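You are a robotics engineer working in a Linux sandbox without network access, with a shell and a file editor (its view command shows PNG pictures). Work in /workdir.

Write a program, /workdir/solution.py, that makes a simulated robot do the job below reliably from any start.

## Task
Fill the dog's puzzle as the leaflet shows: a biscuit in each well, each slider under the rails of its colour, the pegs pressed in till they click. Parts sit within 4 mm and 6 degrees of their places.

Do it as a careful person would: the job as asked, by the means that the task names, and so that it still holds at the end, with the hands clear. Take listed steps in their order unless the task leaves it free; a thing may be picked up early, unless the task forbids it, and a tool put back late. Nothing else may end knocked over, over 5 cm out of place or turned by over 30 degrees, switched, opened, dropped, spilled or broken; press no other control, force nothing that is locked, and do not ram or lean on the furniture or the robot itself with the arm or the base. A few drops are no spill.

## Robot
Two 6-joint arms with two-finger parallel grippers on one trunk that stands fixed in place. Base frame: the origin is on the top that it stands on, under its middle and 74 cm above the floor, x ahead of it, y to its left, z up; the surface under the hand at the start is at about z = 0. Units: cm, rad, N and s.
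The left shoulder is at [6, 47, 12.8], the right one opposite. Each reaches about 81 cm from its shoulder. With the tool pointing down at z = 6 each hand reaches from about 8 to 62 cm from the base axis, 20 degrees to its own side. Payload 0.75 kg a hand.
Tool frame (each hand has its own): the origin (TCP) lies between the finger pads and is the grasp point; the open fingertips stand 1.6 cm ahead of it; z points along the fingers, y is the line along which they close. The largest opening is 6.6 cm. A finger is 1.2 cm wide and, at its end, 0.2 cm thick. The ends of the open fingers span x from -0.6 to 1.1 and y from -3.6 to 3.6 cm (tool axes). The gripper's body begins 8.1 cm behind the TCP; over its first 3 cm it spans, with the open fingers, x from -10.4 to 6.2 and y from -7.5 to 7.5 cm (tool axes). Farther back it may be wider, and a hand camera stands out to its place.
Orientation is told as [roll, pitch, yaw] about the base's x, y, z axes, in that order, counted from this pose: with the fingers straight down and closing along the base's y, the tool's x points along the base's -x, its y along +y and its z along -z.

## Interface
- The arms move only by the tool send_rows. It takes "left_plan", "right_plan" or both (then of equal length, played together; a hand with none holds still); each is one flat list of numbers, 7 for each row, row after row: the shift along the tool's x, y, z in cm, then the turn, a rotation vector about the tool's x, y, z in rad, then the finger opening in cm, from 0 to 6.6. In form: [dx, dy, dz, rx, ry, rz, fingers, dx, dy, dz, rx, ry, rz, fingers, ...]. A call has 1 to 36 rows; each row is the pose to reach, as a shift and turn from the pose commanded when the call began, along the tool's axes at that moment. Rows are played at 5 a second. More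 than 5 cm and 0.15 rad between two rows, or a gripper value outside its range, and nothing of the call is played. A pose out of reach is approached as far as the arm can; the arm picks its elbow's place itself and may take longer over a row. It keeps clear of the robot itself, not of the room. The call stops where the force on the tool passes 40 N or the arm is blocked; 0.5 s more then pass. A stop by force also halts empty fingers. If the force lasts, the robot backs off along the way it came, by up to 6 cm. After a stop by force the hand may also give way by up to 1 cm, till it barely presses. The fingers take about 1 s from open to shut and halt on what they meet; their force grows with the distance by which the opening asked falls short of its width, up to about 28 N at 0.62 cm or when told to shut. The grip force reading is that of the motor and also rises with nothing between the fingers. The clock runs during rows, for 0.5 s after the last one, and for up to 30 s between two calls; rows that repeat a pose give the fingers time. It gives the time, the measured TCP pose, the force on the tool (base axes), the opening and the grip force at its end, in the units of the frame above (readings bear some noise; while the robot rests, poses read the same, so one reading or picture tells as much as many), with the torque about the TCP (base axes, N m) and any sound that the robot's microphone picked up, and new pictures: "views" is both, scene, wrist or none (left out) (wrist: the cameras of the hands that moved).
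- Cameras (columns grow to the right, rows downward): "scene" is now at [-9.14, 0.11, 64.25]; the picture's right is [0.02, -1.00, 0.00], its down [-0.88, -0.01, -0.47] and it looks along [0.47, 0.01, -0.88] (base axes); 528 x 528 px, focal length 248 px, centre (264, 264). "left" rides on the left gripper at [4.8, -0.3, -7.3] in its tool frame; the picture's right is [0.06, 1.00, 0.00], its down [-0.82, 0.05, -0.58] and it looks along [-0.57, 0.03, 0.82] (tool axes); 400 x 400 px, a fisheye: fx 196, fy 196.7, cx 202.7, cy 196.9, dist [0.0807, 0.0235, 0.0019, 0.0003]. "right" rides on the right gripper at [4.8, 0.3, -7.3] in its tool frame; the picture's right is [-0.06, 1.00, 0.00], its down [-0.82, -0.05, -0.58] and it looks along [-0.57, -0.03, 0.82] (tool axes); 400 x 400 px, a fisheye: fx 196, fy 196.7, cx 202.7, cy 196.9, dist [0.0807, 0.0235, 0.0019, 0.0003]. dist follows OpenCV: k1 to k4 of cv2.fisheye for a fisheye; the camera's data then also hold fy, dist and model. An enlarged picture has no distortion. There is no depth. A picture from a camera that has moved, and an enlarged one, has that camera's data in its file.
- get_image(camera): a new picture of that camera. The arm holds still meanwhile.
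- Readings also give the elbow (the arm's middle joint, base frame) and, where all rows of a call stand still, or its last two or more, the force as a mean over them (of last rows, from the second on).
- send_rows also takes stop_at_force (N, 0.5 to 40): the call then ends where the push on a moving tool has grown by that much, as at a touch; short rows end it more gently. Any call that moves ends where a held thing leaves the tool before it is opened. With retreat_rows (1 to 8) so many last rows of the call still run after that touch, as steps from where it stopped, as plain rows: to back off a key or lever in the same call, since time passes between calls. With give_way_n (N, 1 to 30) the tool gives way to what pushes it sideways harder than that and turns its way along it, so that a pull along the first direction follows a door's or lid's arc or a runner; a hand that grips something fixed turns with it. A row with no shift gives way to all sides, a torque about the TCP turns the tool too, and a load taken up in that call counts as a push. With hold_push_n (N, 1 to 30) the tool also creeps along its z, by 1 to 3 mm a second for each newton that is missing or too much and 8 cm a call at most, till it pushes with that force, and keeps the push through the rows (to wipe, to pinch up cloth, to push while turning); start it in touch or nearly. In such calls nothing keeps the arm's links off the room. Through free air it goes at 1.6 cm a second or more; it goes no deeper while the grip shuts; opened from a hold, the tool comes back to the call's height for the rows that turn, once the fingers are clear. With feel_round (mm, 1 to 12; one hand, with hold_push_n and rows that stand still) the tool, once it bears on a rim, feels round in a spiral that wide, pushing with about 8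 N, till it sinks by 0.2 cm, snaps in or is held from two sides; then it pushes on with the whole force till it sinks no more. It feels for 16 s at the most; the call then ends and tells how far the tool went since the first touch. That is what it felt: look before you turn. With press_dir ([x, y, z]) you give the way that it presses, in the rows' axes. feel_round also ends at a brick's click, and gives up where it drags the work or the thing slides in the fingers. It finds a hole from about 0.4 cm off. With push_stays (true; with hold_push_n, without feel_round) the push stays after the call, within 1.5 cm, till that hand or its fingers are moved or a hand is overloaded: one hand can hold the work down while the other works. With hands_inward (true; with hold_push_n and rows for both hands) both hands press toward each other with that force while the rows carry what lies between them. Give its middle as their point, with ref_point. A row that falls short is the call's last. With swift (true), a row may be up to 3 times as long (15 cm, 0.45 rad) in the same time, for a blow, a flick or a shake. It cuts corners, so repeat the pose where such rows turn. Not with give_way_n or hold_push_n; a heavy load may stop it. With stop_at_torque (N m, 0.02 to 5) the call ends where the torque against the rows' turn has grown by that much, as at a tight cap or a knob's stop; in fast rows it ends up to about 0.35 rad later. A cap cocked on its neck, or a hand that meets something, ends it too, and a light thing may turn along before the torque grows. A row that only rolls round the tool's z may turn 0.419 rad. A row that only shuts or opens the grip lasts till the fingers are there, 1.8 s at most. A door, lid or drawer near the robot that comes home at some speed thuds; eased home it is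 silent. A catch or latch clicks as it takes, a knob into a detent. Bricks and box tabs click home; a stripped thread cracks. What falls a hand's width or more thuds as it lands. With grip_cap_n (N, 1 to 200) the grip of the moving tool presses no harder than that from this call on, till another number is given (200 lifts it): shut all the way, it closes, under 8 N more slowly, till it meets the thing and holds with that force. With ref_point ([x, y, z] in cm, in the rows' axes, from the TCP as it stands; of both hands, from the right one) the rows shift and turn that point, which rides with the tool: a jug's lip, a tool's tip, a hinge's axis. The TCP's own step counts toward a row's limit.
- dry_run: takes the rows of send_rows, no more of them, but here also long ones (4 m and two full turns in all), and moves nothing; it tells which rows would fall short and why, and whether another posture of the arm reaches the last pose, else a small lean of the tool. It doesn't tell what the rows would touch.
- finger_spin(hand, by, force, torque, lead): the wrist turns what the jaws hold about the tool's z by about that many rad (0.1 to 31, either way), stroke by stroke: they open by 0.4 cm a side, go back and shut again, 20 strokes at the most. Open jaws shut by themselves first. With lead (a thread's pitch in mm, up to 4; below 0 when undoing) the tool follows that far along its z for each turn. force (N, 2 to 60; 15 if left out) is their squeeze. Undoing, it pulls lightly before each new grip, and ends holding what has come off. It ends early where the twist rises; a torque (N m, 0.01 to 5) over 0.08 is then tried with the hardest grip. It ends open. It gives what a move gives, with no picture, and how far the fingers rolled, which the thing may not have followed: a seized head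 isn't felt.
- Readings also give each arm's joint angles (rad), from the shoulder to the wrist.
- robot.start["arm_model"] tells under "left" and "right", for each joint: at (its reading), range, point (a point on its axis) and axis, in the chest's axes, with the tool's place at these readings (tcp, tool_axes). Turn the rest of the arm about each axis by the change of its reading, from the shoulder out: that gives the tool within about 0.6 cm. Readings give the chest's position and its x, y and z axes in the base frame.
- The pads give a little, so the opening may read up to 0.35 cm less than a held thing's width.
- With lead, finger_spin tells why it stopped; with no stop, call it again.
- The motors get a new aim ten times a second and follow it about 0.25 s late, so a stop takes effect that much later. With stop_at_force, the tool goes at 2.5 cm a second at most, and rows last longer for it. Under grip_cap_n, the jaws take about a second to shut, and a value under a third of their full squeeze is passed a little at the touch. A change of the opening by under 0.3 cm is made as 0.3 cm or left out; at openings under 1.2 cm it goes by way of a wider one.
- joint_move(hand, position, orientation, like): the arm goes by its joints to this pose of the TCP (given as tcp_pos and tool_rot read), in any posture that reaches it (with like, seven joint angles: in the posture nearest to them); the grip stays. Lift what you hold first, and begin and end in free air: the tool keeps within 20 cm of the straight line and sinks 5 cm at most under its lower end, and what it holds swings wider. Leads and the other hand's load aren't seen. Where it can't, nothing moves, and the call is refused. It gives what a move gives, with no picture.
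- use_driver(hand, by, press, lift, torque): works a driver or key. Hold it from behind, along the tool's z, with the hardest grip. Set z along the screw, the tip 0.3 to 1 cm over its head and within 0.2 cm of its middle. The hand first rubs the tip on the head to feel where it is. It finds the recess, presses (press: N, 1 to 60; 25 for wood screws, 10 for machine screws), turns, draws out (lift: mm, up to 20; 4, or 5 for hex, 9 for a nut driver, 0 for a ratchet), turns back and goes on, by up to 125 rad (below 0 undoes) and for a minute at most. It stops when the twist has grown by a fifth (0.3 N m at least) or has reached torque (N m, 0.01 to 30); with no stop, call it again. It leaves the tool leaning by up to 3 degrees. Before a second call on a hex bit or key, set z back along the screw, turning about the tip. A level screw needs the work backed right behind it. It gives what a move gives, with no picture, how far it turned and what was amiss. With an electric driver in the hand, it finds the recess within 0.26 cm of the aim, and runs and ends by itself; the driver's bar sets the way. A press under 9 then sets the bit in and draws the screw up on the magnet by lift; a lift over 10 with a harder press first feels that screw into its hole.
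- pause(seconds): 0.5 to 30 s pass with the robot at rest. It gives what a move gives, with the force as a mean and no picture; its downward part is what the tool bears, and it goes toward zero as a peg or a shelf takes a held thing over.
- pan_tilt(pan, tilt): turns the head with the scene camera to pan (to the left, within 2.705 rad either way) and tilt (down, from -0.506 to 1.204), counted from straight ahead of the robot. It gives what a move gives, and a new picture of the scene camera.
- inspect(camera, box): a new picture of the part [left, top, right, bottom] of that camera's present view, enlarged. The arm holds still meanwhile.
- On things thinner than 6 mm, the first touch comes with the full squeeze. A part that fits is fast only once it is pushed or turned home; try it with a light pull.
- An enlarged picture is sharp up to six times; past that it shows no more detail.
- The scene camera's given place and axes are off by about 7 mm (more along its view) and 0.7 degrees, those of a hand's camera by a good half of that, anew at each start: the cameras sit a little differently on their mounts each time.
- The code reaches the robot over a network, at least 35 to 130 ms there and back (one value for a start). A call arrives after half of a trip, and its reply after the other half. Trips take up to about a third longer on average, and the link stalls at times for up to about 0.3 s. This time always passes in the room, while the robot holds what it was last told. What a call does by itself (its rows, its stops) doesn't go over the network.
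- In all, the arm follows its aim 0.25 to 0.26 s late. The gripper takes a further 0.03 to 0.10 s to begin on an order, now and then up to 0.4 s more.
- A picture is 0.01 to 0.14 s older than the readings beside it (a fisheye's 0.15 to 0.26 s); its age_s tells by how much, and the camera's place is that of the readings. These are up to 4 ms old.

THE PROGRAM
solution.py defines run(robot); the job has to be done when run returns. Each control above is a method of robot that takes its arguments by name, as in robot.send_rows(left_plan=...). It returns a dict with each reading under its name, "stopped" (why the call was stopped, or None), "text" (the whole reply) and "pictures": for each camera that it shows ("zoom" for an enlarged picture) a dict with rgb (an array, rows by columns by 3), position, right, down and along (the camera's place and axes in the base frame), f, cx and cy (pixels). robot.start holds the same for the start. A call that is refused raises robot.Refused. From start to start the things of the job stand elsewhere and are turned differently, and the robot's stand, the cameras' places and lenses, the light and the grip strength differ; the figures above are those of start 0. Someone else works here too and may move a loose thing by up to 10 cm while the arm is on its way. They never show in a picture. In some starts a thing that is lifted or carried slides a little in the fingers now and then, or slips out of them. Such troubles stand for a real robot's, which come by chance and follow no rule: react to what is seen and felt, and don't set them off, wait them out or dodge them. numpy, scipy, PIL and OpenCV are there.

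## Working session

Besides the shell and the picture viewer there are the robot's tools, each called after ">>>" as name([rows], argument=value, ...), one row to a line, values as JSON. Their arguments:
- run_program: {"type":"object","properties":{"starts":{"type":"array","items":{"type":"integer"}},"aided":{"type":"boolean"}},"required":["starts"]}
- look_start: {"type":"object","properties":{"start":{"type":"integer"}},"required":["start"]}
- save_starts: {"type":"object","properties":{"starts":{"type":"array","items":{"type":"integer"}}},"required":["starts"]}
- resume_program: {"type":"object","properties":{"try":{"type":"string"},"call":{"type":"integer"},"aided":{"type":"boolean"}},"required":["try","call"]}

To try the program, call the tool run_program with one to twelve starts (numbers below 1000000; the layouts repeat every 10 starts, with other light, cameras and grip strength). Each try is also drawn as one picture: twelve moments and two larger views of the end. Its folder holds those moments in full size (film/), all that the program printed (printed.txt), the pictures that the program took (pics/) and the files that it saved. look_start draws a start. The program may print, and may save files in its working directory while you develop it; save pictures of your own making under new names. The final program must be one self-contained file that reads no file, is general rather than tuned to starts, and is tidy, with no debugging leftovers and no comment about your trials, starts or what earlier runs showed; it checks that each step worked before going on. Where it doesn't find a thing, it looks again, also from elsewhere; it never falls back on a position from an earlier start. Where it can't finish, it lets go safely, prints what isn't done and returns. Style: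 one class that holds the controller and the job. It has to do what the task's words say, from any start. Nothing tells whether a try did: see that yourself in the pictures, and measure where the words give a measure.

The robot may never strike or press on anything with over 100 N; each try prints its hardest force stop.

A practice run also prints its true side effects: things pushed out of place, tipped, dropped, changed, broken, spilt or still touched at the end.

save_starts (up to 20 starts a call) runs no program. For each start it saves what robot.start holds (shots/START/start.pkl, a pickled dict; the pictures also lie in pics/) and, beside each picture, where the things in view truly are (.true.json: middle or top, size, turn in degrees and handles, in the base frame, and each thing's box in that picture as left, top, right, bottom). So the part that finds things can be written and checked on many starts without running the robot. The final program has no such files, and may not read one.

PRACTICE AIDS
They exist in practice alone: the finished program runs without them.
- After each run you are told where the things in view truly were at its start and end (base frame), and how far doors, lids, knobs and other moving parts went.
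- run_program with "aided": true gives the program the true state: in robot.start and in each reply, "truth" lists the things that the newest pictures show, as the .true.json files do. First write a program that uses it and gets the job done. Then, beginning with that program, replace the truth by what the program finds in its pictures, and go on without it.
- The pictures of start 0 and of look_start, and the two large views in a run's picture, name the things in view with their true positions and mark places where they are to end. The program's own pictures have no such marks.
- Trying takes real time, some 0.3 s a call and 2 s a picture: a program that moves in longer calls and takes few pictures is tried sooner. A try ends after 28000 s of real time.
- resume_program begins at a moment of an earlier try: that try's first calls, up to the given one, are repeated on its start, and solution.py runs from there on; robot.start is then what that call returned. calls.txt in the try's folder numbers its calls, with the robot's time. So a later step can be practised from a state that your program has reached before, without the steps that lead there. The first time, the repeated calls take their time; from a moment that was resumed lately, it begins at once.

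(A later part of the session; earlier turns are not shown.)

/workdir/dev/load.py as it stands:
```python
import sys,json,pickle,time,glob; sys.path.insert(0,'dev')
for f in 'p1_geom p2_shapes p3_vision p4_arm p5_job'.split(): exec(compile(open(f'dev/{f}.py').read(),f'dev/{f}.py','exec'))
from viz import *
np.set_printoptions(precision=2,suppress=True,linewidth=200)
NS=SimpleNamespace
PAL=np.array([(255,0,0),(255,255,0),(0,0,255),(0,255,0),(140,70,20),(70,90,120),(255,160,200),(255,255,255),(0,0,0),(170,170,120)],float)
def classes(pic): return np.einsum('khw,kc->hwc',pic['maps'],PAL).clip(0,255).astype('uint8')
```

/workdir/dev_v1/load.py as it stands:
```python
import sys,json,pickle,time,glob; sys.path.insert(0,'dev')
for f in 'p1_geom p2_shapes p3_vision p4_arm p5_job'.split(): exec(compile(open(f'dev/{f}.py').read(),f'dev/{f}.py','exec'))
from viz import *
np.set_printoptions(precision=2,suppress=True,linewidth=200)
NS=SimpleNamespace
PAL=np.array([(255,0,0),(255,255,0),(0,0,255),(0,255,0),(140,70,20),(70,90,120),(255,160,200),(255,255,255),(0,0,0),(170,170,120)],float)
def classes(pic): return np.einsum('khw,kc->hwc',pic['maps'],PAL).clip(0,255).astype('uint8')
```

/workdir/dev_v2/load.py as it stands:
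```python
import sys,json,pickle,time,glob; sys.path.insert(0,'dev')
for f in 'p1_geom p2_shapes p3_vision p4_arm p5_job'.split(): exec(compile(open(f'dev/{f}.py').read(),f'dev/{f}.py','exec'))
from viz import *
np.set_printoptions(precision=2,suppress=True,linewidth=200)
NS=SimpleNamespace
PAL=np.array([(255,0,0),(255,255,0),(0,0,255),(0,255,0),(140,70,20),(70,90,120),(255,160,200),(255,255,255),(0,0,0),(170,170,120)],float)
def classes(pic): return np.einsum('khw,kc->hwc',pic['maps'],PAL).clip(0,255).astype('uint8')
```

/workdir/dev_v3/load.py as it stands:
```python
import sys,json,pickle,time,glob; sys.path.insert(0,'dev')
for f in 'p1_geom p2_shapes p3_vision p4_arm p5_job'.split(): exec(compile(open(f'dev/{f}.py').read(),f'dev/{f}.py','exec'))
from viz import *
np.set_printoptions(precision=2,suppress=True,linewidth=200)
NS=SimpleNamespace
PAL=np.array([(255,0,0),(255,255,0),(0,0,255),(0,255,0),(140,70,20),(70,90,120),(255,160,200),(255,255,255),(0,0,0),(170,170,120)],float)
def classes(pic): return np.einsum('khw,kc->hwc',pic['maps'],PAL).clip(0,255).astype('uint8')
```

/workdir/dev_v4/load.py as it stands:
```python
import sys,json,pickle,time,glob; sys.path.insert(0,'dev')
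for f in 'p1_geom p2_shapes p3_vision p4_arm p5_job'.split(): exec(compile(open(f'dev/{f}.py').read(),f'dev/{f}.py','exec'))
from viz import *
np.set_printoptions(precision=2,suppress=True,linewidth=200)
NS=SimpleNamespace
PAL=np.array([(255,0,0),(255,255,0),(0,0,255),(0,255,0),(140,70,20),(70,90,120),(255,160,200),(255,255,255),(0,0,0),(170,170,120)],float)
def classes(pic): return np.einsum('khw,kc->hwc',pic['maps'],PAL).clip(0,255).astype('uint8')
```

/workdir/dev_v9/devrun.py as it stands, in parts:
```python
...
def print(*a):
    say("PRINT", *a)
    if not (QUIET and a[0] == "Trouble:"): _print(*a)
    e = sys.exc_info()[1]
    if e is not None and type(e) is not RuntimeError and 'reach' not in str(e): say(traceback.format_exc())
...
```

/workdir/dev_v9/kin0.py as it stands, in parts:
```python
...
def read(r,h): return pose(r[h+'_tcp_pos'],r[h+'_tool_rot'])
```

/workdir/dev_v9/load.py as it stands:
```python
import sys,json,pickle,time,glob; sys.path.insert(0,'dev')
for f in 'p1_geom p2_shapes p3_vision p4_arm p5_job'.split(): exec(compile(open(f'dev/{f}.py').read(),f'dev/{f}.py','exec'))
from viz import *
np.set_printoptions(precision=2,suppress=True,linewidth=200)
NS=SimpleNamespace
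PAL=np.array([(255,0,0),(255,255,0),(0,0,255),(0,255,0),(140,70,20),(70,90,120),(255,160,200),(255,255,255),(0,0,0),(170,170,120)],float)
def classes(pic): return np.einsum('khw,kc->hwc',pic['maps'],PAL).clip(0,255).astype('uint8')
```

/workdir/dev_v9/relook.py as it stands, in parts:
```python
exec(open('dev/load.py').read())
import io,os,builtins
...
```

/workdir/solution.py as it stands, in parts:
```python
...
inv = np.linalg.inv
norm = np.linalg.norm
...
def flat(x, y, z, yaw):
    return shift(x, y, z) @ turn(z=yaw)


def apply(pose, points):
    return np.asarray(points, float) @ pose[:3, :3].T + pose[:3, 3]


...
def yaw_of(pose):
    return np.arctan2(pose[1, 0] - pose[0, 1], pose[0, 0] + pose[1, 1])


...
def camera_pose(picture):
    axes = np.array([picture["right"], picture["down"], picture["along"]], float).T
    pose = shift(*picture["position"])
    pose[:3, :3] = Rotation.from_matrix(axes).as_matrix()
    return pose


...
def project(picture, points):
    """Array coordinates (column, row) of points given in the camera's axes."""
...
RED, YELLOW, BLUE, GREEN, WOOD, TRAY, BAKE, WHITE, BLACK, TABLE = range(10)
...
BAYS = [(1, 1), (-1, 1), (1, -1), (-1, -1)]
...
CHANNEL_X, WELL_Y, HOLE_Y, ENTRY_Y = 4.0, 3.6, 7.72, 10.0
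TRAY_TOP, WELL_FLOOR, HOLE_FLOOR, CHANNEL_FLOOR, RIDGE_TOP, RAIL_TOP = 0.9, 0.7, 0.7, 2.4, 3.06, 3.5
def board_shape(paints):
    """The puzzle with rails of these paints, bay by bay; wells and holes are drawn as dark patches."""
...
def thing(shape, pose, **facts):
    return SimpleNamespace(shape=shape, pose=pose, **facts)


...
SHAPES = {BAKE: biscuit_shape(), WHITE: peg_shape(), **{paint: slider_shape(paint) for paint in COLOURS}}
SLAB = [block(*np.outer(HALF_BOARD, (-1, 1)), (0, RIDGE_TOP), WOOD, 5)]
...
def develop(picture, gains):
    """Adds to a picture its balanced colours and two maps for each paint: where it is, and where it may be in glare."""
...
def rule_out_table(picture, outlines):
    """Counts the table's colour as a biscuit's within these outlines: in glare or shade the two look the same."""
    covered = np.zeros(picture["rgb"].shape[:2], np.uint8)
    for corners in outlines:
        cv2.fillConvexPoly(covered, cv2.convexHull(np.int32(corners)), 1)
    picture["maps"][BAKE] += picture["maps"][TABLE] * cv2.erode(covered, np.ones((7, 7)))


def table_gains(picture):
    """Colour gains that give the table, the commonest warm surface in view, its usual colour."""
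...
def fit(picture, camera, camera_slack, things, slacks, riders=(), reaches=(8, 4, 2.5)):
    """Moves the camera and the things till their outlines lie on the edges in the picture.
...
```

View /tmp/m.png

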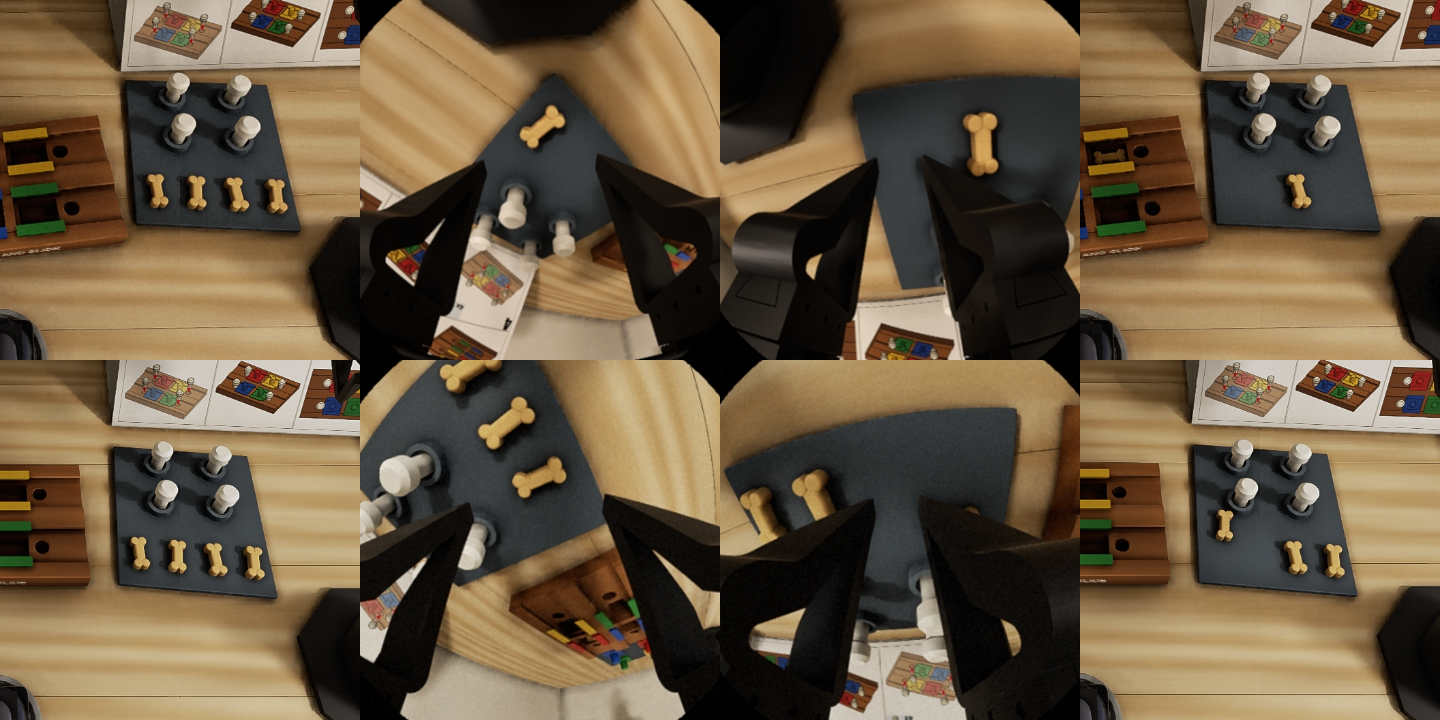

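>>> run_program(starts=[424240,535351,646462,757573,868684,979795,123456,234567,345678,456789,500,777], aided=false)

```text
start 424240: the program ran to its end; ended at 540 s after 372 calls; force stops 0; side effects: none; picture: runs/042_start424240/film.png
truly, at the start (base frame, cm): dog puzzle board middle [20.5, -0.9, 1.7], turned -84.0 degrees; bone biscuit middle [19.9, -19.9, 1.6], turned 1.0 degrees; red slider middle [20.0, 21.9, 2.4], turned -90.0 degrees; bone biscuit middle [19.6, -24.8, 1.6], turned -9.0 degrees; yellow slider middle [20.0, 31.5, 2.4], turned -90.0 degrees; bone biscuit middle [19.2, -29.7, 1.6], turned 1.0 degrees; blue slider middle [29.0, 21.9, 2.4], turned -90.0 degrees; bone biscuit middle [18.9, -34.6, 1.6], turned -9.0 degrees; green slider middle [29.0, 31.5, 2.4], turned -90.0 degrees; locking peg middle [27.4, -23.7, 3.5], turned -94.0 degrees; locking peg middle [26.9, -31.7, 3.5], turned -94.0 degrees; locking peg middle [33.9, -24.2, 3.5], turned -94.0 degrees; locking peg middle [33.4, -32.2, 3.5], turned -94.0 degrees; biscuit board middle [26.2, -27.7, 1.1], turned -94.0 degrees; leaflet middle [49.4, -38.9, 13.3], turned -89.0 degrees; slider board middle [24.5, 26.7, 0.5], turned -90.0 degrees
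truly, at the end (base frame, cm): dog puzzle board middle [20.5, -0.5, 1.7], turned -83.0 degrees; red slider middle [24.0, 3.6, 3.9], turned -83.0 degrees; yellow slider middle [24.9, -3.6, 3.9], turned -83.0 degrees; blue slider middle [16.1, 2.6, 3.9], turned -83.0 degrees; green slider middle [17.0, -4.5, 3.9], turned -83.0 degrees; locking peg middle [23.5, 7.6, 3.3], turned -48.0 degrees; locking peg middle [25.4, -7.7, 3.3], turned -27.0 degrees; locking peg middle [15.6, 6.7, 3.3], turned -93.0 degrees; locking peg middle [17.5, -8.7, 3.3], turned 4.0 degrees; leaflet middle [49.4, -38.9, 13.3], turned -89.0 degrees; biscuit board middle [26.1, -27.7, 1.1], turned -94.0 degrees; slider board middle [24.5, 26.7, 0.5], turned -90.0 degrees
The puzzle is filled.

start 535351: the program ran to its end; ended at 513 s after 366 calls; force stops 0; side effects: none; picture: runs/042_start535351/film.png
truly, at the start (base frame, cm): dog puzzle board middle [20.7, 0.8, 1.7], turned -85.0 degrees; bone biscuit middle [19.1, -19.6, 1.6], turned 5.0 degrees; red slider middle [20.0, 21.9, 2.4], turned -90.0 degrees; bone biscuit middle [19.1, -24.5, 1.6], turned -5.0 degrees; yellow slider middle [20.0, 31.5, 2.4], turned -90.0 degrees; bone biscuit middle [19.1, -29.4, 1.6], turned 5.0 degrees; blue slider middle [29.0, 21.9, 2.4], turned -90.0 degrees; bone biscuit middle [19.2, -34.3, 1.6], turned -5.0 degrees; green slider middle [29.0, 31.5, 2.4], turned -90.0 degrees; locking peg middle [26.9, -22.9, 3.5], turned -90.0 degrees; locking peg middle [27.0, -30.9, 3.5], turned -90.0 degrees; locking peg middle [33.4, -22.8, 3.5], turned -90.0 degrees; locking peg middle [33.5, -30.8, 3.5], turned -90.0 degrees; biscuit board middle [25.9, -26.9, 1.1], turned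 -90.0 degrees; slider board middle [24.5, 26.7, 0.5], turned -90.0 degrees; leaflet middle [51.1, -39.6, 13.3], turned -93.0 degrees
truly, at the end (base frame, cm): dog puzzle board middle [20.7, 0.9, 1.7], turned -85.0 degrees; red slider middle [24.3, 4.8, 3.9], turned -85.0 degrees; yellow slider middle [25.0, -2.3, 3.9], turned -85.0 degrees; blue slider middle [16.4, 4.1, 3.9], turned -85.0 degrees; green slider middle [17.1, -3.1, 3.9], turned -85.0 degrees; locking peg middle [24.0, 8.9, 3.3], turned -45.0 degrees; locking peg middle [25.4, -6.5, 3.3], turned -30.0 degrees; locking peg middle [16.0, 8.2, 3.3], turned -31.0 degrees; locking peg middle [17.5, -7.2, 3.3], turned -54.0 degrees; leaflet middle [51.1, -39.6, 13.3], turned -93.0 degrees; biscuit board middle [25.9, -26.9, 1.1], turned -90.0 degrees; slider board middle [24.5, 26.7, 0.5], turned -90.0 degrees
The puzzle is filled.

start 646462: the program ran to its end; ended at 516 s after 384 calls; force stops 0; side effects: none; picture: runs/042_start646462/film.png
truly, at the start (base frame, cm): dog puzzle board middle [25.5, 0.5, 1.7], turned -96.0 degrees; bone biscuit middle [20.1, -19.9, 1.6], turned -2.0 degrees; red slider middle [20.0, 21.9, 2.4], turned -90.0 degrees; bone biscuit middle [19.5, -24.7, 1.6], turned -12.0 degrees; yellow slider middle [20.0, 31.5, 2.4], turned -90.0 degrees; bone biscuit middle [19.0, -29.6, 1.6], turned -2.0 degrees; blue slider middle [29.0, 21.9, 2.4], turned -90.0 degrees; bone biscuit middle [18.4, -34.5, 1.6], turned -12.0 degrees; green slider middle [29.0, 31.5, 2.4], turned -90.0 degrees; locking peg middle [27.5, -24.0, 3.5], turned -97.0 degrees; locking peg middle [26.5, -32.0, 3.5], turned -97.0 degrees; locking peg middle [33.9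, -24.8, 3.5], turned -97.0 degrees; locking peg middle [33.0, -32.7, 3.5], turned -97.0 degrees; leaflet middle [52.8, -39.2, 13.3], turned -88.0 degrees; biscuit board middle [26.0, -27.9, 1.1], turned -97.0 degrees; slider board middle [24.5, 26.7, 0.5], turned -90.0 degrees
truly, at the end (base frame, cm): dog puzzle board middle [25.3, 0.9, 1.7], turned -96.0 degrees; red slider middle [29.7, 4.1, 3.9], turned -96.0 degrees; yellow slider middle [28.9, -3.1, 3.9], turned -96.0 degrees; blue slider middle [21.8, 4.9, 3.9], turned -96.0 degrees; green slider middle [21.0, -2.3, 3.9], turned -96.0 degrees; locking peg middle [30.1, 8.2, 3.3], turned -62.0 degrees; locking peg middle [28.5, -7.2, 3.3], turned -50.0 degrees; locking peg middle [22.1, 8.9, 3.3], turned -52.0 degrees; locking peg middle [20.6, -6.4, 3.3], turned -41.0 degrees; biscuit board middle [26.0, -27.9, 1.1], turned -97.0 degrees; leaflet middle [52.8, -39.2, 13.3], turned -88.0 degrees; slider board middle [24.5, 26.7, 0.5], turned -90.0 degrees
The puzzle is filled.

start 757573: the program ran to its end; ended at 509 s after 430 calls; force stops 0; side effects: none; picture: runs/042_start757573/film.png
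truly, at the start (base frame, cm): dog puzzle board middle [15.8, -1.0, 1.7], turned -88.0 degrees; bone biscuit middle [15.6, -20.2, 1.6], turned 5.0 degrees; red slider middle [15.0, 21.9, 2.4], turned -90.0 degrees; bone biscuit middle [15.6, -25.1, 1.6], turned -5.0 degrees; yellow slider middle [15.0, 31.5, 2.4], turned -90.0 degrees; bone biscuit middle [15.6, -30.0, 1.6], turned 5.0 degrees; blue slider middle [24.0, 21.9, 2.4], turned -90.0 degrees; bone biscuit middle [15.7, -34.9, 1.6], turned -5.0 degrees; green slider middle [24.0, 31.5, 2.4], turned -90.0 degrees; locking peg middle [23.4, -23.4, 3.5], turned -90.0 degrees; locking peg middle [23.4, -31.4, 3.5], turned -90.0 degrees; locking peg middle [29.9, -23.4, 3.5], turned -90.0 degrees; locking peg middle [29.9, -31.4, 3.5], turned -90.0 degrees; leaflet middle [45.2, -37.5, 13.3], turned -90.0 degrees; slider board middle [19.5, 26.7, 0.5], turned -90.0 degrees; biscuit board middle [22.4, -27.4, 1.1], turned -90.0 degrees
truly, at the end (base frame, cm): dog puzzle board middle [15.8, -0.6, 1.7], turned -88.0 degrees; red slider middle [19.7, 3.1, 3.9], turned -88.0 degrees; yellow slider middle [19.9, -4.1, 3.9], turned 92.0 degrees; blue slider middle [11.7, 2.9, 3.9], turned -88.0 degrees; green slider middle [11.9, -4.3, 3.9], turned -88.0 degrees; locking peg middle [19.6, 7.3, 3.3], turned -50.0 degrees; locking peg middle [20.0, -8.2, 3.3], turned -38.0 degrees; locking peg middle [11.6, 7.0, 3.3], turned -71.0 degrees; locking peg middle [12.0, -8.4, 3.3], turned -86.0 degrees; leaflet middle [45.2, -37.5, 13.3], turned -90.0 degrees; biscuit board middle [22.3, -27.5, 1.1], turned -89.0 degrees; slider board middle [19.5, 26.7, 0.5], turned -90.0 degrees
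The puzzle is filled.

start 868684: the program ran to its end; ended at 512 s after 365 calls; force stops 0; side effects: none; picture: runs/042_start868684/film.png
truly, at the start (base frame, cm): dog puzzle board middle [25.3, -0.1, 1.7], turned -95.0 degrees; bone biscuit middle [21.3, -20.1, 1.6], turned -1.0 degrees; red slider middle [20.0, 21.9, 2.4], turned -90.0 degrees; bone biscuit middle [20.7, -25.0, 1.6], turned -11.0 degrees; yellow slider middle [20.0, 31.5, 2.4], turned -90.0 degrees; bone biscuit middle [20.2, -29.9, 1.6], turned -1.0 degrees; blue slider middle [29.0, 21.9, 2.4], turned -90.0 degrees; bone biscuit middle [19.7, -34.7, 1.6], turned -11.0 degrees; green slider middle [29.0, 31.5, 2.4], turned -90.0 degrees; locking peg middle [28.7, -24.2, 3.5], turned -96.0 degrees; locking peg middle [27.8, -32.2, 3.5], turned -96.0 degrees; locking peg middle [35.1, -24.9, 3.5], turned -96.0 degrees; locking peg middle [34.3, -32.9, 3.5], turned -96.0 degrees; biscuit board middle [27.2, -28.1, 1.1], turned -96.0 degrees; leaflet middle [52.9, -39.1, 13.3], turned -97.0 degrees; slider board middle [24.5, 26.7, 0.5], turned -90.0 degrees
truly, at the end (base frame, cm): dog puzzle board middle [25.1, 0.5, 1.7], turned -96.0 degrees; red slider middle [29.5, 3.7, 3.9], turned -96.0 degrees; yellow slider middle [28.7, -3.4, 3.9], turned -96.0 degrees; blue slider middle [21.5, 4.5, 3.9], turned -96.0 degrees; green slider middle [20.7, -2.6, 3.9], turned -96.0 degrees; locking peg middle [29.9, 7.8, 3.3], turned -60.0 degrees; locking peg middle [28.3, -7.5, 3.3], turned -45.0 degrees; locking peg middle [21.9, 8.6, 3.3], turned -48.0 degrees; locking peg middle [20.3, -6.8, 3.3], turned -38.0 degrees; biscuit board middle [27.3, -28.1, 1.1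], turned -96.0 degrees; leaflet middle [52.9, -39.1, 13.3], turned -97.0 degrees; slider board middle [24.5, 26.7, 0.5], turned -90.0 degrees
The puzzle is filled.

start 979795: the program ran to its end; ended at 526 s after 356 calls; force stops 0; side effects: none; picture: runs/042_start979795/film.png
truly, at the start (base frame, cm): dog puzzle board middle [20.0, 0.3, 1.7], turned -88.0 degrees; bone biscuit middle [21.0, -20.2, 1.6], turned 0.0 degrees; red slider middle [18.4, 23.1, 2.4], turned -97.0 degrees; bone biscuit middle [20.6, -25.1, 1.6], turned -10.0 degrees; yellow slider middle [19.6, 32.6, 2.4], turned -97.0 degrees; bone biscuit middle [20.2, -30.0, 1.6], turned 0.0 degrees; blue slider middle [27.3, 22.0, 2.4], turned -97.0 degrees; bone biscuit middle [19.8, -34.9, 1.6], turned -10.0 degrees; green slider middle [28.5, 31.5, 2.4], turned -97.0 degrees; locking peg middle [28.5, -24.2, 3.5], turned -95.0 degrees; locking peg middle [27.9, -32.1, 3.5], turned -95.0 degrees; locking peg middle [35.0, -24.7, 3.5], turned -95.0 degrees; locking peg middle [34.3, -32.7, 3.5], turned -95.0 degrees; leaflet middle [55.4, -39.1, 13.3], turned -87.0 degrees; biscuit board middle [27.2, -28.1, 1.1], turned -95.0 degrees; slider board middle [23.5, 27.3, 0.5], turned -97.0 degrees
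truly, at the end (base frame, cm): dog puzzle board middle [19.9, 0.5, 1.7], turned -88.0 degrees; red slider middle [23.8, 4.2, 3.9], turned -88.0 degrees; yellow slider middle [24.0, -3.0, 3.9], turned -88.0 degrees; blue slider middle [15.9, 4.0, 3.9], turned -88.0 degrees; green slider middle [16.0, -3.2, 3.9], turned -88.0 degrees; locking peg middle [23.7, 8.3, 3.3], turned -51.0 degrees; locking peg middle [24.1, -7.1, 3.3], turned -34.0 degrees; locking peg middle [15.7, 8.1, 3.3], turned -40.0 degrees; locking peg middle [16.1, -7.4, 3.3], turned -30.0 degrees; biscuit board middle [27.2, -28.1, 1.1], turned -95.0 degrees; slider board middle [23.5, 27.3, 0.5], turned -97.0 degrees; leaflet middle [55.4, -39.1, 13.3], turned -87.0 degrees
The puzzle is filled.

start 123456: the program ran to its end; ended at 580 s after 399 calls; force stops 0; side effects: none; picture: runs/042_start123456/film.png
truly, at the start (base frame, cm): dog puzzle board middle [20.2, -0.2, 1.7], turned -81.0 degrees; bone biscuit middle [20.9, -20.0, 1.6], turned -3.0 degrees; red slider middle [20.0, 21.9, 2.4], turned -90.0 degrees; bone biscuit middle [20.3, -24.9, 1.6], turned -13.0 degrees; yellow slider middle [20.0, 31.5, 2.4], turned -90.0 degrees; bone biscuit middle [19.6, -29.7, 1.6], turned -3.0 degrees; blue slider middle [29.0, 21.9, 2.4], turned -90.0 degrees; bone biscuit middle [18.9, -34.6, 1.6], turned -13.0 degrees; green slider middle [29.0, 31.5, 2.4], turned -90.0 degrees; locking peg middle [28.2, -24.4, 3.5], turned -98.0 degrees; locking peg middle [27.1, -32.3, 3.5], turned -98.0 degrees; locking peg middle [34.7, -25.2, 3.5], turned -98.0 degrees; locking peg middle [33.6, -33.2, 3.5], turned -98.0 degrees; leaflet middle [55.8, -39.5, 13.3],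 turned -88.0 degrees; biscuit board middle [26.7, -28.2, 1.1], turned -98.0 degrees; slider board middle [24.5, 26.7, 0.5], turned -90.0 degrees
truly, at the end (base frame, cm): dog puzzle board middle [25.6, -0.5, 1.7], turned -80.0 degrees; red slider middle [29.0, 3.8, 3.9], turned -80.0 degrees; yellow slider middle [30.1, -3.4, 3.9], turned -80.0 degrees; blue slider middle [21.0, 2.4, 3.9], turned -80.0 degrees; green slider middle [22.3, -4.7, 3.9], turned -80.0 degrees; locking peg middle [28.2, 7.8, 3.3], turned -45.0 degrees; locking peg middle [30.8, -7.4, 3.3], turned -32.0 degrees; locking peg middle [20.3, 6.4, 3.3], turned -35.0 degrees; locking peg middle [23.0, -8.8, 3.3], turned -24.0 degrees; biscuit board middle [26.6, -28.2, 1.1], turned -98.0 degrees; slider board middle [24.5, 26.7, 0.5], turned -90.0 degrees; leaflet middle [55.8, -39.5, 13.3], turned -88.0 degrees
Trouble: the biscuit or the puzzle isn't where it should be
The puzzle is filled.

start 234567: the program ran to its end; ended at 525 s after 353 calls; force stops 0; side effects: none; picture: runs/042_start234567/film.png
truly, at the start (base frame, cm): dog puzzle board middle [25.2, 1.7, 1.7], turned -90.0 degrees; bone biscuit middle [20.7, -18.9, 1.6], turned 0.0 degrees; red slider middle [20.0, 21.9, 2.4], turned -90.0 degrees; bone biscuit middle [20.3, -23.7, 1.6], turned -10.0 degrees; yellow slider middle [20.0, 31.5, 2.4], turned -90.0 degrees; bone biscuit middle [19.8, -28.6, 1.6], turned 0.0 degrees; blue slider middle [29.0, 21.9, 2.4], turned -90.0 degrees; bone biscuit middle [19.4, -33.5, 1.6], turned -10.0 degrees; green slider middle [29.0, 31.5, 2.4], turned -90.0 degrees; locking peg middle [28.2, -22.8, 3.5], turned -95.0 degrees; locking peg middle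 [27.4, -30.8, 3.5], turned -95.0 degrees; locking peg middle [34.6, -23.4, 3.5], turned -95.0 degrees; locking peg middle [33.9, -31.4, 3.5], turned -95.0 degrees; leaflet middle [51.4, -39.6, 13.3], turned -93.0 degrees; biscuit board middle [26.8, -26.7, 1.1], turned -95.0 degrees; slider board middle [24.5, 26.7, 0.5], turned -90.0 degrees
truly, at the end (base frame, cm): dog puzzle board middle [25.0, 2.3, 1.7], turned -90.0 degrees; red slider middle [29.0, 5.9, 3.9], turned -90.0 degrees; yellow slider middle [28.9, -1.3, 3.9], turned -90.0 degrees; blue slider middle [21.1, 5.9, 3.9], turned -90.0 degrees; green slider middle [20.9, -1.3, 3.9], turned -90.0 degrees; locking peg middle [29.0, 10.0, 3.3], turned -52.0 degrees; locking peg middle [29.0, -5.4, 3.3], turned -42.0 degrees; locking peg middle [21.0, 10.0, 3.3], turned -44.0 degrees; locking peg middle [21.0, -5.4, 3.4], turned -63.0 degrees; leaflet middle [51.4, -39.6, 13.3], turned -93.0 degrees; biscuit board middle [26.8, -26.8, 1.1], turned -95.0 degrees; slider board middle [24.5, 26.7, 0.5], turned -90.0 degrees
The puzzle is filled.

start 345678: the program ran to its end; ended at 525 s after 355 calls; force stops 0; side effects: none; picture: runs/042_start345678/film.png
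truly, at the start (base frame, cm): dog puzzle board middle [21.5, 0.3, 1.7], turned -96.0 degrees; bone biscuit middle [18.5, -20.5, 1.6], turned 8.0 degrees; red slider middle [19.1, 22.9, 2.4], turned -94.0 degrees; bone biscuit middle [18.7, -25.4, 1.6], turned -2.0 degrees; yellow slider middle [19.8, 32.4, 2.4], turned -94.0 degrees; bone biscuit middle [18.9, -30.3, 1.6], turned 8.0 degrees; blue slider middle [28.1, 22.2, 2.4], turned -94.0 degrees; bone biscuit middle [19.1, -35.2, 1.6], turned -2.0 degrees; green slider middle [28.8, 31.8, 2.4], turned -94.0 degrees; locking peg middle [26.4, -23.4, 3.5], turned -87.0 degrees; locking peg middle [26.8, -31.4, 3.5], turned -87.0 degrees; locking peg middle [32.9, -23.2, 3.5], turned -87.0 degrees; locking peg middle [33.3, -31.1, 3.5], turned -87.0 degrees; biscuit board middle [25.6, -27.5, 1.1], turned -87.0 degrees; slider board middle [23.9, 27.3, 0.5], turned -94.0 degrees; leaflet middle [51.8, -37.9, 13.3], turned -84.0 degrees
truly, at the end (base frame, cm): dog puzzle board middle [21.4, 0.8, 1.7], turned -95.0 degrees; red slider middle [25.7, 4.0, 3.9], turned -95.0 degrees; yellow slider middle [25.0, -3.1, 3.9], turned -95.0 degrees; blue slider middle [17.8, 4.8, 3.9], turned -95.0 degrees; green slider middle [17.0, -2.4, 3.9], turned -95.0 degrees; locking peg middle [26.1, 8.1, 3.3], turned -51.0 degrees; locking peg middle [24.6, -7.2, 3.3], turned -38.0 degrees; locking peg middle [18.1, 8.9, 3.3], turned -42.0 degrees; locking peg middle [16.7, -6.5, 3.3], turned -60.0 degrees; leaflet middle [51.8, -37.9, 13.3], turned -84.0 degrees; biscuit board middle [25.6, -27.5, 1.1], turned -87.0 degrees; slider board middle [23.9, 27.3, 0.5], turned -94.0 degrees
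The puzzle is filled.

start 456789: the program ran to its end; ended at 513 s after 353 calls; force stops 0; side effects: none; picture: runs/042_start456789/film.png
truly, at the start (base frame, cm): dog puzzle board middle [22.7, -5.4, 1.7], turned -94.0 degrees; bone biscuit middle [19.9, -24.9, 1.6], turned 5.0 degrees; red slider middle [20.0, 16.9, 2.4], turned -90.0 degrees; bone biscuit middle [19.9, -29.8, 1.6], turned -5.0 degrees; yellow slider middle [20.0, 26.5, 2.4], turned -90.0 degrees; bone biscuit middle [19.9, -34.7, 1.6], turned 5.0 degrees; blue slider middle [29.0, 16.9, 2.4], turned -90.0 degrees; bone biscuit middle [19.9, -39.6, 1.6], turned -5.0 degrees; green slider middle [29.0, 26.5, 2.4], turned -90.0 degrees; locking peg middle [27.7, -28.2, 3.5], turned -90.0 degrees; locking peg middle [27.7, -36.2, 3.5], turned -90.0 degrees; locking peg middle [34.2, -28.2, 3.5], turned -90.0 degrees; locking peg middle [34.2, -36.2, 3.5], turned -90.0 degrees; biscuit board middle [26.7, -32.2, 1.1], turned -90.0 degrees; leaflet middle [53.4, -42.6, 13.3], turned -93.0 degrees; slider board middle [24.5, 21.7, 0.5], turned -90.0 degrees
truly, at the end (base frame, cm): dog puzzle board middle [22.6, -4.8, 1.7], turned -94.0 degrees; red slider middle [26.8, -1.4, 3.9], turned -94.0 degrees; yellow slider middle [26.3, -8.6, 3.9], turned 86.0 degrees; blue slider middle [18.9, -0.9, 3.9], turned -94.0 degrees; green slider middle [18.4, -8.1, 3.9], turned -94.0 degrees; locking peg middle [27.1, 2.6, 3.3], turned -42.0 degrees; locking peg middle [26.1, -12.8, 3.3], turned -29.0 degrees; locking peg middle [19.1, 3.2, 3.3], turned -37.0 degrees; locking peg middle [18.1, -12.2, 3.4], turned -23.0 degrees; biscuit board middle [26.7, -32.2, 1.1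], turned -90.0 degrees; leaflet middle [53.4, -42.6, 13.3], turned -93.0 degrees; slider board middle [24.5, 21.7, 0.5], turned -90.0 degrees
Trouble: the slider doesn't show where it was let go
The puzzle is filled.

start 500: the program ran to its end; ended at 522 s after 366 calls; force stops 0; side effects: none; picture: runs/042_start500/film.png
truly, at the start (base frame, cm): dog puzzle board middle [20.5, -0.9, 1.7], turned -84.0 degrees; bone biscuit middle [19.9, -19.9, 1.6], turned 1.0 degrees; red slider middle [20.0, 21.9, 2.4], turned -90.0 degrees; bone biscuit middle [19.6, -24.8, 1.6], turned -9.0 degrees; yellow slider middle [20.0, 31.5, 2.4], turned -90.0 degrees; bone biscuit middle [19.2, -29.7, 1.6], turned 1.0 degrees; blue slider middle [29.0, 21.9, 2.4], turned -90.0 degrees; bone biscuit middle [18.9, -34.6, 1.6], turned -9.0 degrees; green slider middle [29.0, 31.5, 2.4], turned -90.0 degrees; locking peg middle [27.4, -23.7, 3.5], turned -94.0 degrees; locking peg middle [26.9, -31.7, 3.5], turned -94.0 degrees; locking peg middle [33.9, -24.2, 3.5], turned -94.0 degrees; locking peg middle [33.4, -32.2, 3.5], turned -94.0 degrees; biscuit board middle [26.2, -27.7, 1.1], turned -94.0 degrees; leaflet middle [49.4, -38.9, 13.3], turned -89.0 degrees; slider board middle [24.5, 26.7, 0.5], turned -90.0 degrees
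truly, at the end (base frame, cm): dog puzzle board middle [20.5, -0.5, 1.7], turned -84.0 degrees; red slider middle [24.2, 3.5, 3.9], turned -84.0 degrees; yellow slider middle [24.8, -3.7, 3.9], turned -84.0 degrees; blue slider middle [16.2, 2.7, 3.9], turned -84.0 degrees; green slider middle [16.9, -4.5, 3.9], turned -84.0 degrees; locking peg middle [23.7, 7.6, 3.3], turned -46.0 degrees; locking peg middle [25.3, -7.8, 3.3], turned -34.0 degrees; locking peg middle [15.8, 6.7, 3.3], turned -95.0 degrees; locking peg middle [17.3, -8.6, 3.3], turned -83.0 degrees; leaflet middle [49.4, -38.9, 13.3], turned -89.0 degrees; biscuit board middle [26.2, -27.6, 1.1], turned -94.0 degrees; slider board middle [24.5, 26.7, 0.5], turned -90.0 degrees
The puzzle is filled.

start 777: the program ran to its end; ended at 594 s after 398 calls; force stops 0; side effects: none; picture: runs/042_start777/film.png
truly, at the start (base frame, cm): dog puzzle board middle [25.2, 1.7, 1.7], turned -90.0 degrees; bone biscuit middle [20.7, -18.9, 1.6], turned 0.0 degrees; red slider middle [20.0, 21.9, 2.4], turned -90.0 degrees; bone biscuit middle [20.3, -23.7, 1.6], turned -10.0 degrees; yellow slider middle [20.0, 31.5, 2.4], turned -90.0 degrees; bone biscuit middle [19.8, -28.6, 1.6], turned 0.0 degrees; blue slider middle [29.0, 21.9, 2.4], turned -90.0 degrees; bone biscuit middle [19.4, -33.5, 1.6], turned -10.0 degrees; green slider middle [29.0, 31.5, 2.4], turned -90.0 degrees; locking peg middle [28.2, -22.8, 3.5], turned -95.0 degrees; locking peg middle [27.4, -30.8, 3.5], turned -95.0 degrees; locking peg middle [34.6, -23.4, 3.5], turned -95.0 degrees; locking peg middle [33.9, -31.4, 3.5], turned -95.0 degrees; leaflet middle [51.4, -39.6, 13.3], turned -93.0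 degrees; biscuit board middle [26.8, -26.7, 1.1], turned -95.0 degrees; slider board middle [24.5, 26.7, 0.5], turned -90.0 degrees
truly, at the end (base frame, cm): dog puzzle board middle [25.1, 1.8, 1.7], turned -90.0 degrees; red slider middle [29.1, 5.5, 3.9], turned -90.0 degrees; yellow slider middle [29.1, -1.7, 3.9], turned -90.0 degrees; blue slider middle [21.1, 5.4, 3.9], turned -90.0 degrees; green slider middle [21.1, -1.8, 3.9], turned -90.0 degrees; locking peg middle [29.0, 9.5, 3.3], turned -54.0 degrees; locking peg middle [29.2, -5.8, 3.3], turned -43.0 degrees; locking peg middle [21.1, 9.5, 3.3], turned -45.0 degrees; locking peg middle [21.2, -5.9, 3.3], turned -33.0 degrees; leaflet middle [51.4, -39.6, 13.3], turned -93.0 degrees; biscuit board middle [26.5, -27.0, 1.1], turned -96.0 degrees; slider board middle [24.5, 26.7, 0.5], turned -90.0 degrees
Trouble: the peg doesn't sit right
The puzzle is filled.
```

```bash
cd /workdir && cmp solution.py dev_v9/solution.py && cmp solution.py runs/042_start777/solution.py && echo "same file" && cat > /tmp/chk2.py <<'E'
exec(open('dev/load.py').read())
D={424240:((20.5,-.5,-83),[(24.0,3.6),(24.9,-3.6),(16.1,2.6),(17.0,-4.5)],[(23.5,7.6),(25.4,-7.7),(15.6,6.7),(17.5,-8.7)]),
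535351:((20.7,.9,-85),[(24.3,4.8),(25.0,-2.3),(16.4,4.1),(17.1,-3.1)],[(24.0,8.9),(25.4,-6.5),(16.0,8.2),(17.5,-7.2)]),
646462:((25.3,.9,-96),[(29.7,4.1),(28.9,-3.1),(21.8,4.9),(21.0,-2.3)],[(30.1,8.2),(28.5,-7.2),(22.1,8.9),(20.6,-6.4)]),
757573:((15.8,-.6,-88),[(19.7,3.1),(19.9,-4.1),(11.7,2.9),(11.9,-4.3)],[(19.6,7.3),(20.0,-8.2),(11.6,7.0),(12.0,-8.4)]),
868684:((25.1,.5,-96),[(29.5,3.7),(28.7,-3.4),(21.5,4.5),(20.7,-2.6)],[(29.9,7.8),(28.3,-7.5),(21.9,8.6),(20.3,-6.8)]),
979795:((19.9,.5,-88),[(23.8,4.2),(24.0,-3.0),(15.9,4.0),(16.0,-3.2)],[(23.7,8.3),(24.1,-7.1),(15.7,8.1),(16.1,-7.4)]),
123456:((25.6,-.5,-80),[(29.0,3.8),(30.1,-3.4),(21.0,2.4),(22.3,-4.7)],[(28.2,7.8),(30.8,-7.4),(20.3,6.4),(23.0,-8.8)]),
234567:((25.0,2.3,-90),[(29.0,5.9),(28.9,-1.3),(21.1,5.9),(20.9,-1.3)],[(29.0,10.0),(29.0,-5.4),(21.0,10.0),(21.0,-5.4)]),
345678:((21.4,.8,-95),[(25.7,4.0),(25.0,-3.1),(17.8,4.8),(17.0,-2.4)],[(26.1,8.1),(24.6,-7.2),(18.1,8.9),(16.7,-6.5)]),
456789:((22.6,-4.8,-94),[(26.8,-1.4),(26.3,-8.6),(18.9,-.9),(18.4,-8.1)],[(27.1,2.6),(26.1,-12.8),(19.1,3.2),(18.1,-12.2)]),
500:((20.5,-.5,-84),[(24.2,3.5),(24.8,-3.7),(16.2,2.7),(16.9,-4.5)],[(23.7,7.6),(25.3,-7.8),(15.8,6.7),(17.3,-8.6)]),
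777:((25.1,1.8,-90),[(29.1,5.5),(29.1,-1.7),(21.1,5.4),(21.1,-1.8)],[(29.0,9.5),(29.2,-5.8),(21.1,9.5),(21.2,-5.9)])}
def groups(n):
    z=sorted(glob.glob(f'runs/042_start{n}/pics/*_zoom.png')); return [z[i:i+3] for i in range(0,len(z),3)]
def load(g):
    c=json.load(open(g[0][:-3]+'json')); c=c.get('camera',c); return dict(c,rgb=np.hstack([cv2.imread(f)[...,::-1] for f in g]))
def crop(p,xy,label):
    u,v=project(p,apply(inv(camera_pose(p)),(*xy,2.5))); d=apply(inv(camera_pose(p)),(*xy,2.5))[2]; h=int(p['f']*13/d)
    t=cv2.resize(cv2.getRectSubPix(np.ascontiguousarray(p['rgb'][...,::-1]),(2*h,int(1.5*h)),(float(u),float(v))),(240,180),interpolation=cv2.INTER_AREA)
    t=(255*(t/255.)**.7).astype('uint8'); cv2.putText(t,label,(4,14),0,.45,(255,255,255),1); return t
T=[]
for n,((x,y,a),S,P) in D.items():
    r=np.radians(a+90); R=np.array([[np.cos(r),-np.sin(r)],[np.sin(r),np.cos(r)]])
    msg=' '.join('%s %.1f mm'%(k,10*norm(np.abs((np.array(Q)-(x,y))@R)-(4,w),axis=1).max()) for k,Q,w in (('sliders',S,3.6),('pegs',P,7.72)))
    G=groups(n); raw=load(G[2 if n==123456 else 1]); T+=[crop(raw,(x,y),str(n)),crop(load(G[-1]),(x,y),'end')]
    p=develop(raw,table_gains(raw)); cam=camera_pose(p); paints=[RED,BLUE,YELLOW,GREEN]
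    f=max((fit(p,cam,[.7,.7,1,.012,.012,.012],[thing(board_shape(paints),flat(x+dx,y+dy,0,r))],[(2,2,0,0,0,.1)],(),(16,10,5,2.5)) for dx in (-1,0,1) for dy in (-1,0,1)),key=lambda f:f.share[0])
    cam,bp=f.camera,f.poses[0]; rule_out_table(p,[project(p,apply(inv(cam)@bp,SLAB[0].corners))])
    blind=[thing([b for b in board_shape(paints) if b.paint!=BLACK],inv(cam)@bp)]; out=[]
    for side,end in BAYS:
        seat=bp@flat(side*4,end*WELL_Y,WELL_FLOOR,np.pi/2)
        q=fit(p,cam,[0]*6,[thing(SHAPES[BAKE],seat)],[(.6,.6,0,0,0,.2)],blind,(8,4,2.5)); d=inv(seat)@q.poses[0]
        out.append((10*norm(d[:2,3]),abs(np.degrees(yaw_of(d))),-q.share[0]))
    o=np.max(out,0); print(n,msg,f'biscuits {o[0]:.1f} mm {o[1]:.1f} deg (least share {-o[2]:.2f}); surveys at',[g[0].split('/')[-1][:3] for g in G])
cv2.imwrite('/tmp/end.png',np.vstack([np.hstack(T[i:i+6]) for i in range(0,24,6)]))
E
python /tmp/chk2.py
```

```text
same file
424240 sliders 0.7 mm pegs 0.6 mm biscuits 1.7 mm 1.0 deg (least share 0.80); surveys at ['006', '146', '301', '416']
535351 sliders 1.0 mm pegs 1.3 mm biscuits 1.3 mm 0.6 deg (least share 0.79); surveys at ['006', '127', '271', '406']
646462 sliders 1.0 mm pegs 1.0 mm biscuits 2.0 mm 0.6 deg (least share 0.76); surveys at ['006', '147', '295', '426']
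757573 sliders 0.5 mm pegs 0.9 mm biscuits 0.8 mm 0.5 deg (least share 0.82); surveys at ['006', '204', '350', '472']
868684 sliders 1.0 mm pegs 1.0 mm biscuits 0.4 mm 0.1 deg (least share 0.00); surveys at ['006', '009', '130', '278', '407']
979795 sliders 1.3 mm pegs 0.9 mm biscuits 0.3 mm 0.6 deg (least share 0.82); surveys at ['006', '129', '270', '399']
123456 sliders 1.0 mm pegs 0.8 mm biscuits 1.3 mm 0.5 deg (least share 0.84); surveys at ['006', '051', '165', '310', '443']
234567 sliders 1.0 mm pegs 0.2 mm biscuits 2.4 mm 0.6 deg (least share 0.84); surveys at ['006', '123', '270', '394']
345678 sliders 1.1 mm pegs 1.2 mm biscuits 0.7 mm 0.5 deg (least share 0.78); surveys at ['006', '124', '273', '396']
456789 sliders 1.0 mm pegs 0.5 mm biscuits 1.2 mm 0.6 deg (least share 0.82); surveys at ['006', '124', '237', '280', '394']
500 sliders 1.0 mm pegs 1.0 mm biscuits 1.5 mm 1.5 deg (least share 0.82); surveys at ['006', '133', '279', '408']
777 sliders 1.0 mm pegs 1.6 mm biscuits 1.6 mm 0.6 deg (least share 0.83); surveys at ['006', '134', '286', '360', '442']
```

View /tmp/end.png

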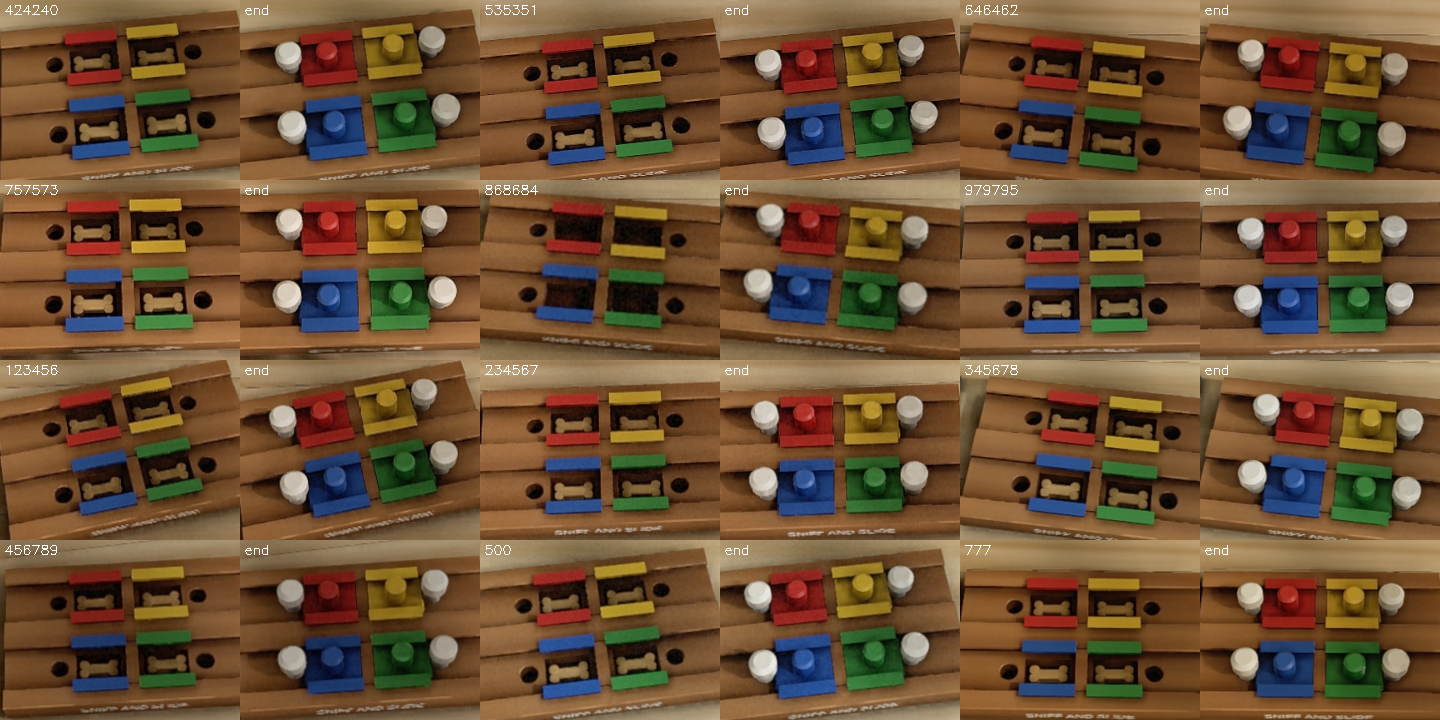

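```bash
cd /workdir && sed -i 's/G\[2 if n==123456 else 1\]/G[2 if n in (123456,868684) else 1]/' /tmp/chk2.py && cat >> /tmp/chk2.py <<'E'
def wrist(n,side,before,count,after=False):
    w=sorted(glob.glob(f'runs/042_start{n}/pics/*_{side}.png')); k=lambda f:int(f.split('/')[-1][:3])
    w=[f for f in w if k(f)>before][:count] if after else [f for f in w if k(f)<before][-count:]
    out=[]
    for f in w:
        t=(255*(cv2.resize(cv2.imread(f),(300,300),interpolation=cv2.INTER_AREA)/255.)**.7).astype('uint8'); cv2.putText(t,f'{n} {f.split("/")[-1][:3]}',(4,14),0,.45,(255,255,255),1); out.append(t)
    return out
def sc(n,i,xy):
    t=cv2.resize(crop(load(groups(n)[i]),xy,f'{n} {groups(n)[i][0].split("/")[-1][:3]}'),(300,225)); return np.vstack([t,np.zeros((75,300,3),'uint8')])
rows=[[sc(868684,2,(25.1,.5)),sc(123456,0,(23,0)),*wrist(123456,'right',51,2),sc(123456,1,(23,0))],
      [*wrist(456789,'left',237,3),sc(456789,2,(22.6,-4.8)),*wrist(456789,'left',237,1,True)],
      [*wrist(777,'right',360,3),sc(777,3,(25,1.8)),*wrist(777,'right',360,1,True)]]
cv2.imwrite('/tmp/m.png',np.vstack([np.hstack(r) for r in rows]))
E
python /tmp/chk2.py | grep 868684; for n in 123456 456789 777; do echo "## $n"; grep -n inspect runs/042_start$n/calls.txt | awk 'NR%3==1{printf "%s(%ss) ",$1,$2}'; echo; done; sed -n 285,345p runs/042_start777/calls.txt | awk '{printf "%s:%s:%s ",$1,$2,$4}'
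```

```text
868684 sliders 1.0 mm pegs 1.0 mm biscuits 1.1 mm 0.7 deg (least share 0.83); surveys at ['006', '009', '130', '278', '407']
## 123456
5:5(6.6s) 41:41(63.1s) 138:138(210.2s) 271:271(396.6s) 397:397(580.3s) 
## 456789
5:5(6.7s) 103:103(148.1s) 204:204(296.3s) 244:244(359.7s) 351:351(513.1s) 
## 777
5:5(10.5s) 110:110(174.8s) 249:249(380.5s) 318:318(485.3s) 396:396(593.9s) 
285:434.3:dry_run 286:436.3:send_rows 287:436.4:get_image 288:437.5:send_rows 289:438.5:send_rows 290:439.5:send_rows 291:440.6:send_rows 292:442.0:send_rows 293:443.0:send_rows 294:444.6:send_rows 295:446.2:send_rows 296:451.5:send_rows 297:451.6:get_image 298:453.1:send_rows 299:454.2:send_rows 300:454.3:get_image 301:455.6:send_rows 302:456.8:send_rows 303:458.0:send_rows 304:459.6:send_rows 305:461.1:send_rows 306:462.7:send_rows 307:464.5:send_rows 308:466.1:send_rows 309:467.5:send_rows 310:468.9:send_rows 311:470.6:send_rows 312:474.2:send_rows 313:476.0:send_rows 314:478.0:send_rows 315:478.1:get_image 316:484.3:send_rows 317:485.2:joint_move 318:485.3:inspect 319:485.4:inspect 320:485.5:inspect 321:492.1:send_rows 322:492.2:get_image 323:492.7:dry_run 324:494.2:send_rows 325:494.3:get_image 326:495.9:send_rows 327:497.5:send_rows 328:498.9:send_rows 329:500.3:send_rows 330:501.8:send_rows 331:503.2:send_rows 332:505.2:send_rows 333:506.6:send_rows 334:508.6:send_rows 335:508.7:get_image 336:513.1:send_rows 337:514.0:joint_move 338:516.5:send_rows 339:516.6:get_image 340:516.9:dry_run 341:518.4:send_rows 342:518.5:get_image 343:519.6:send_rows 344:521.0:send_rows 345:522.6:send_rows 
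```

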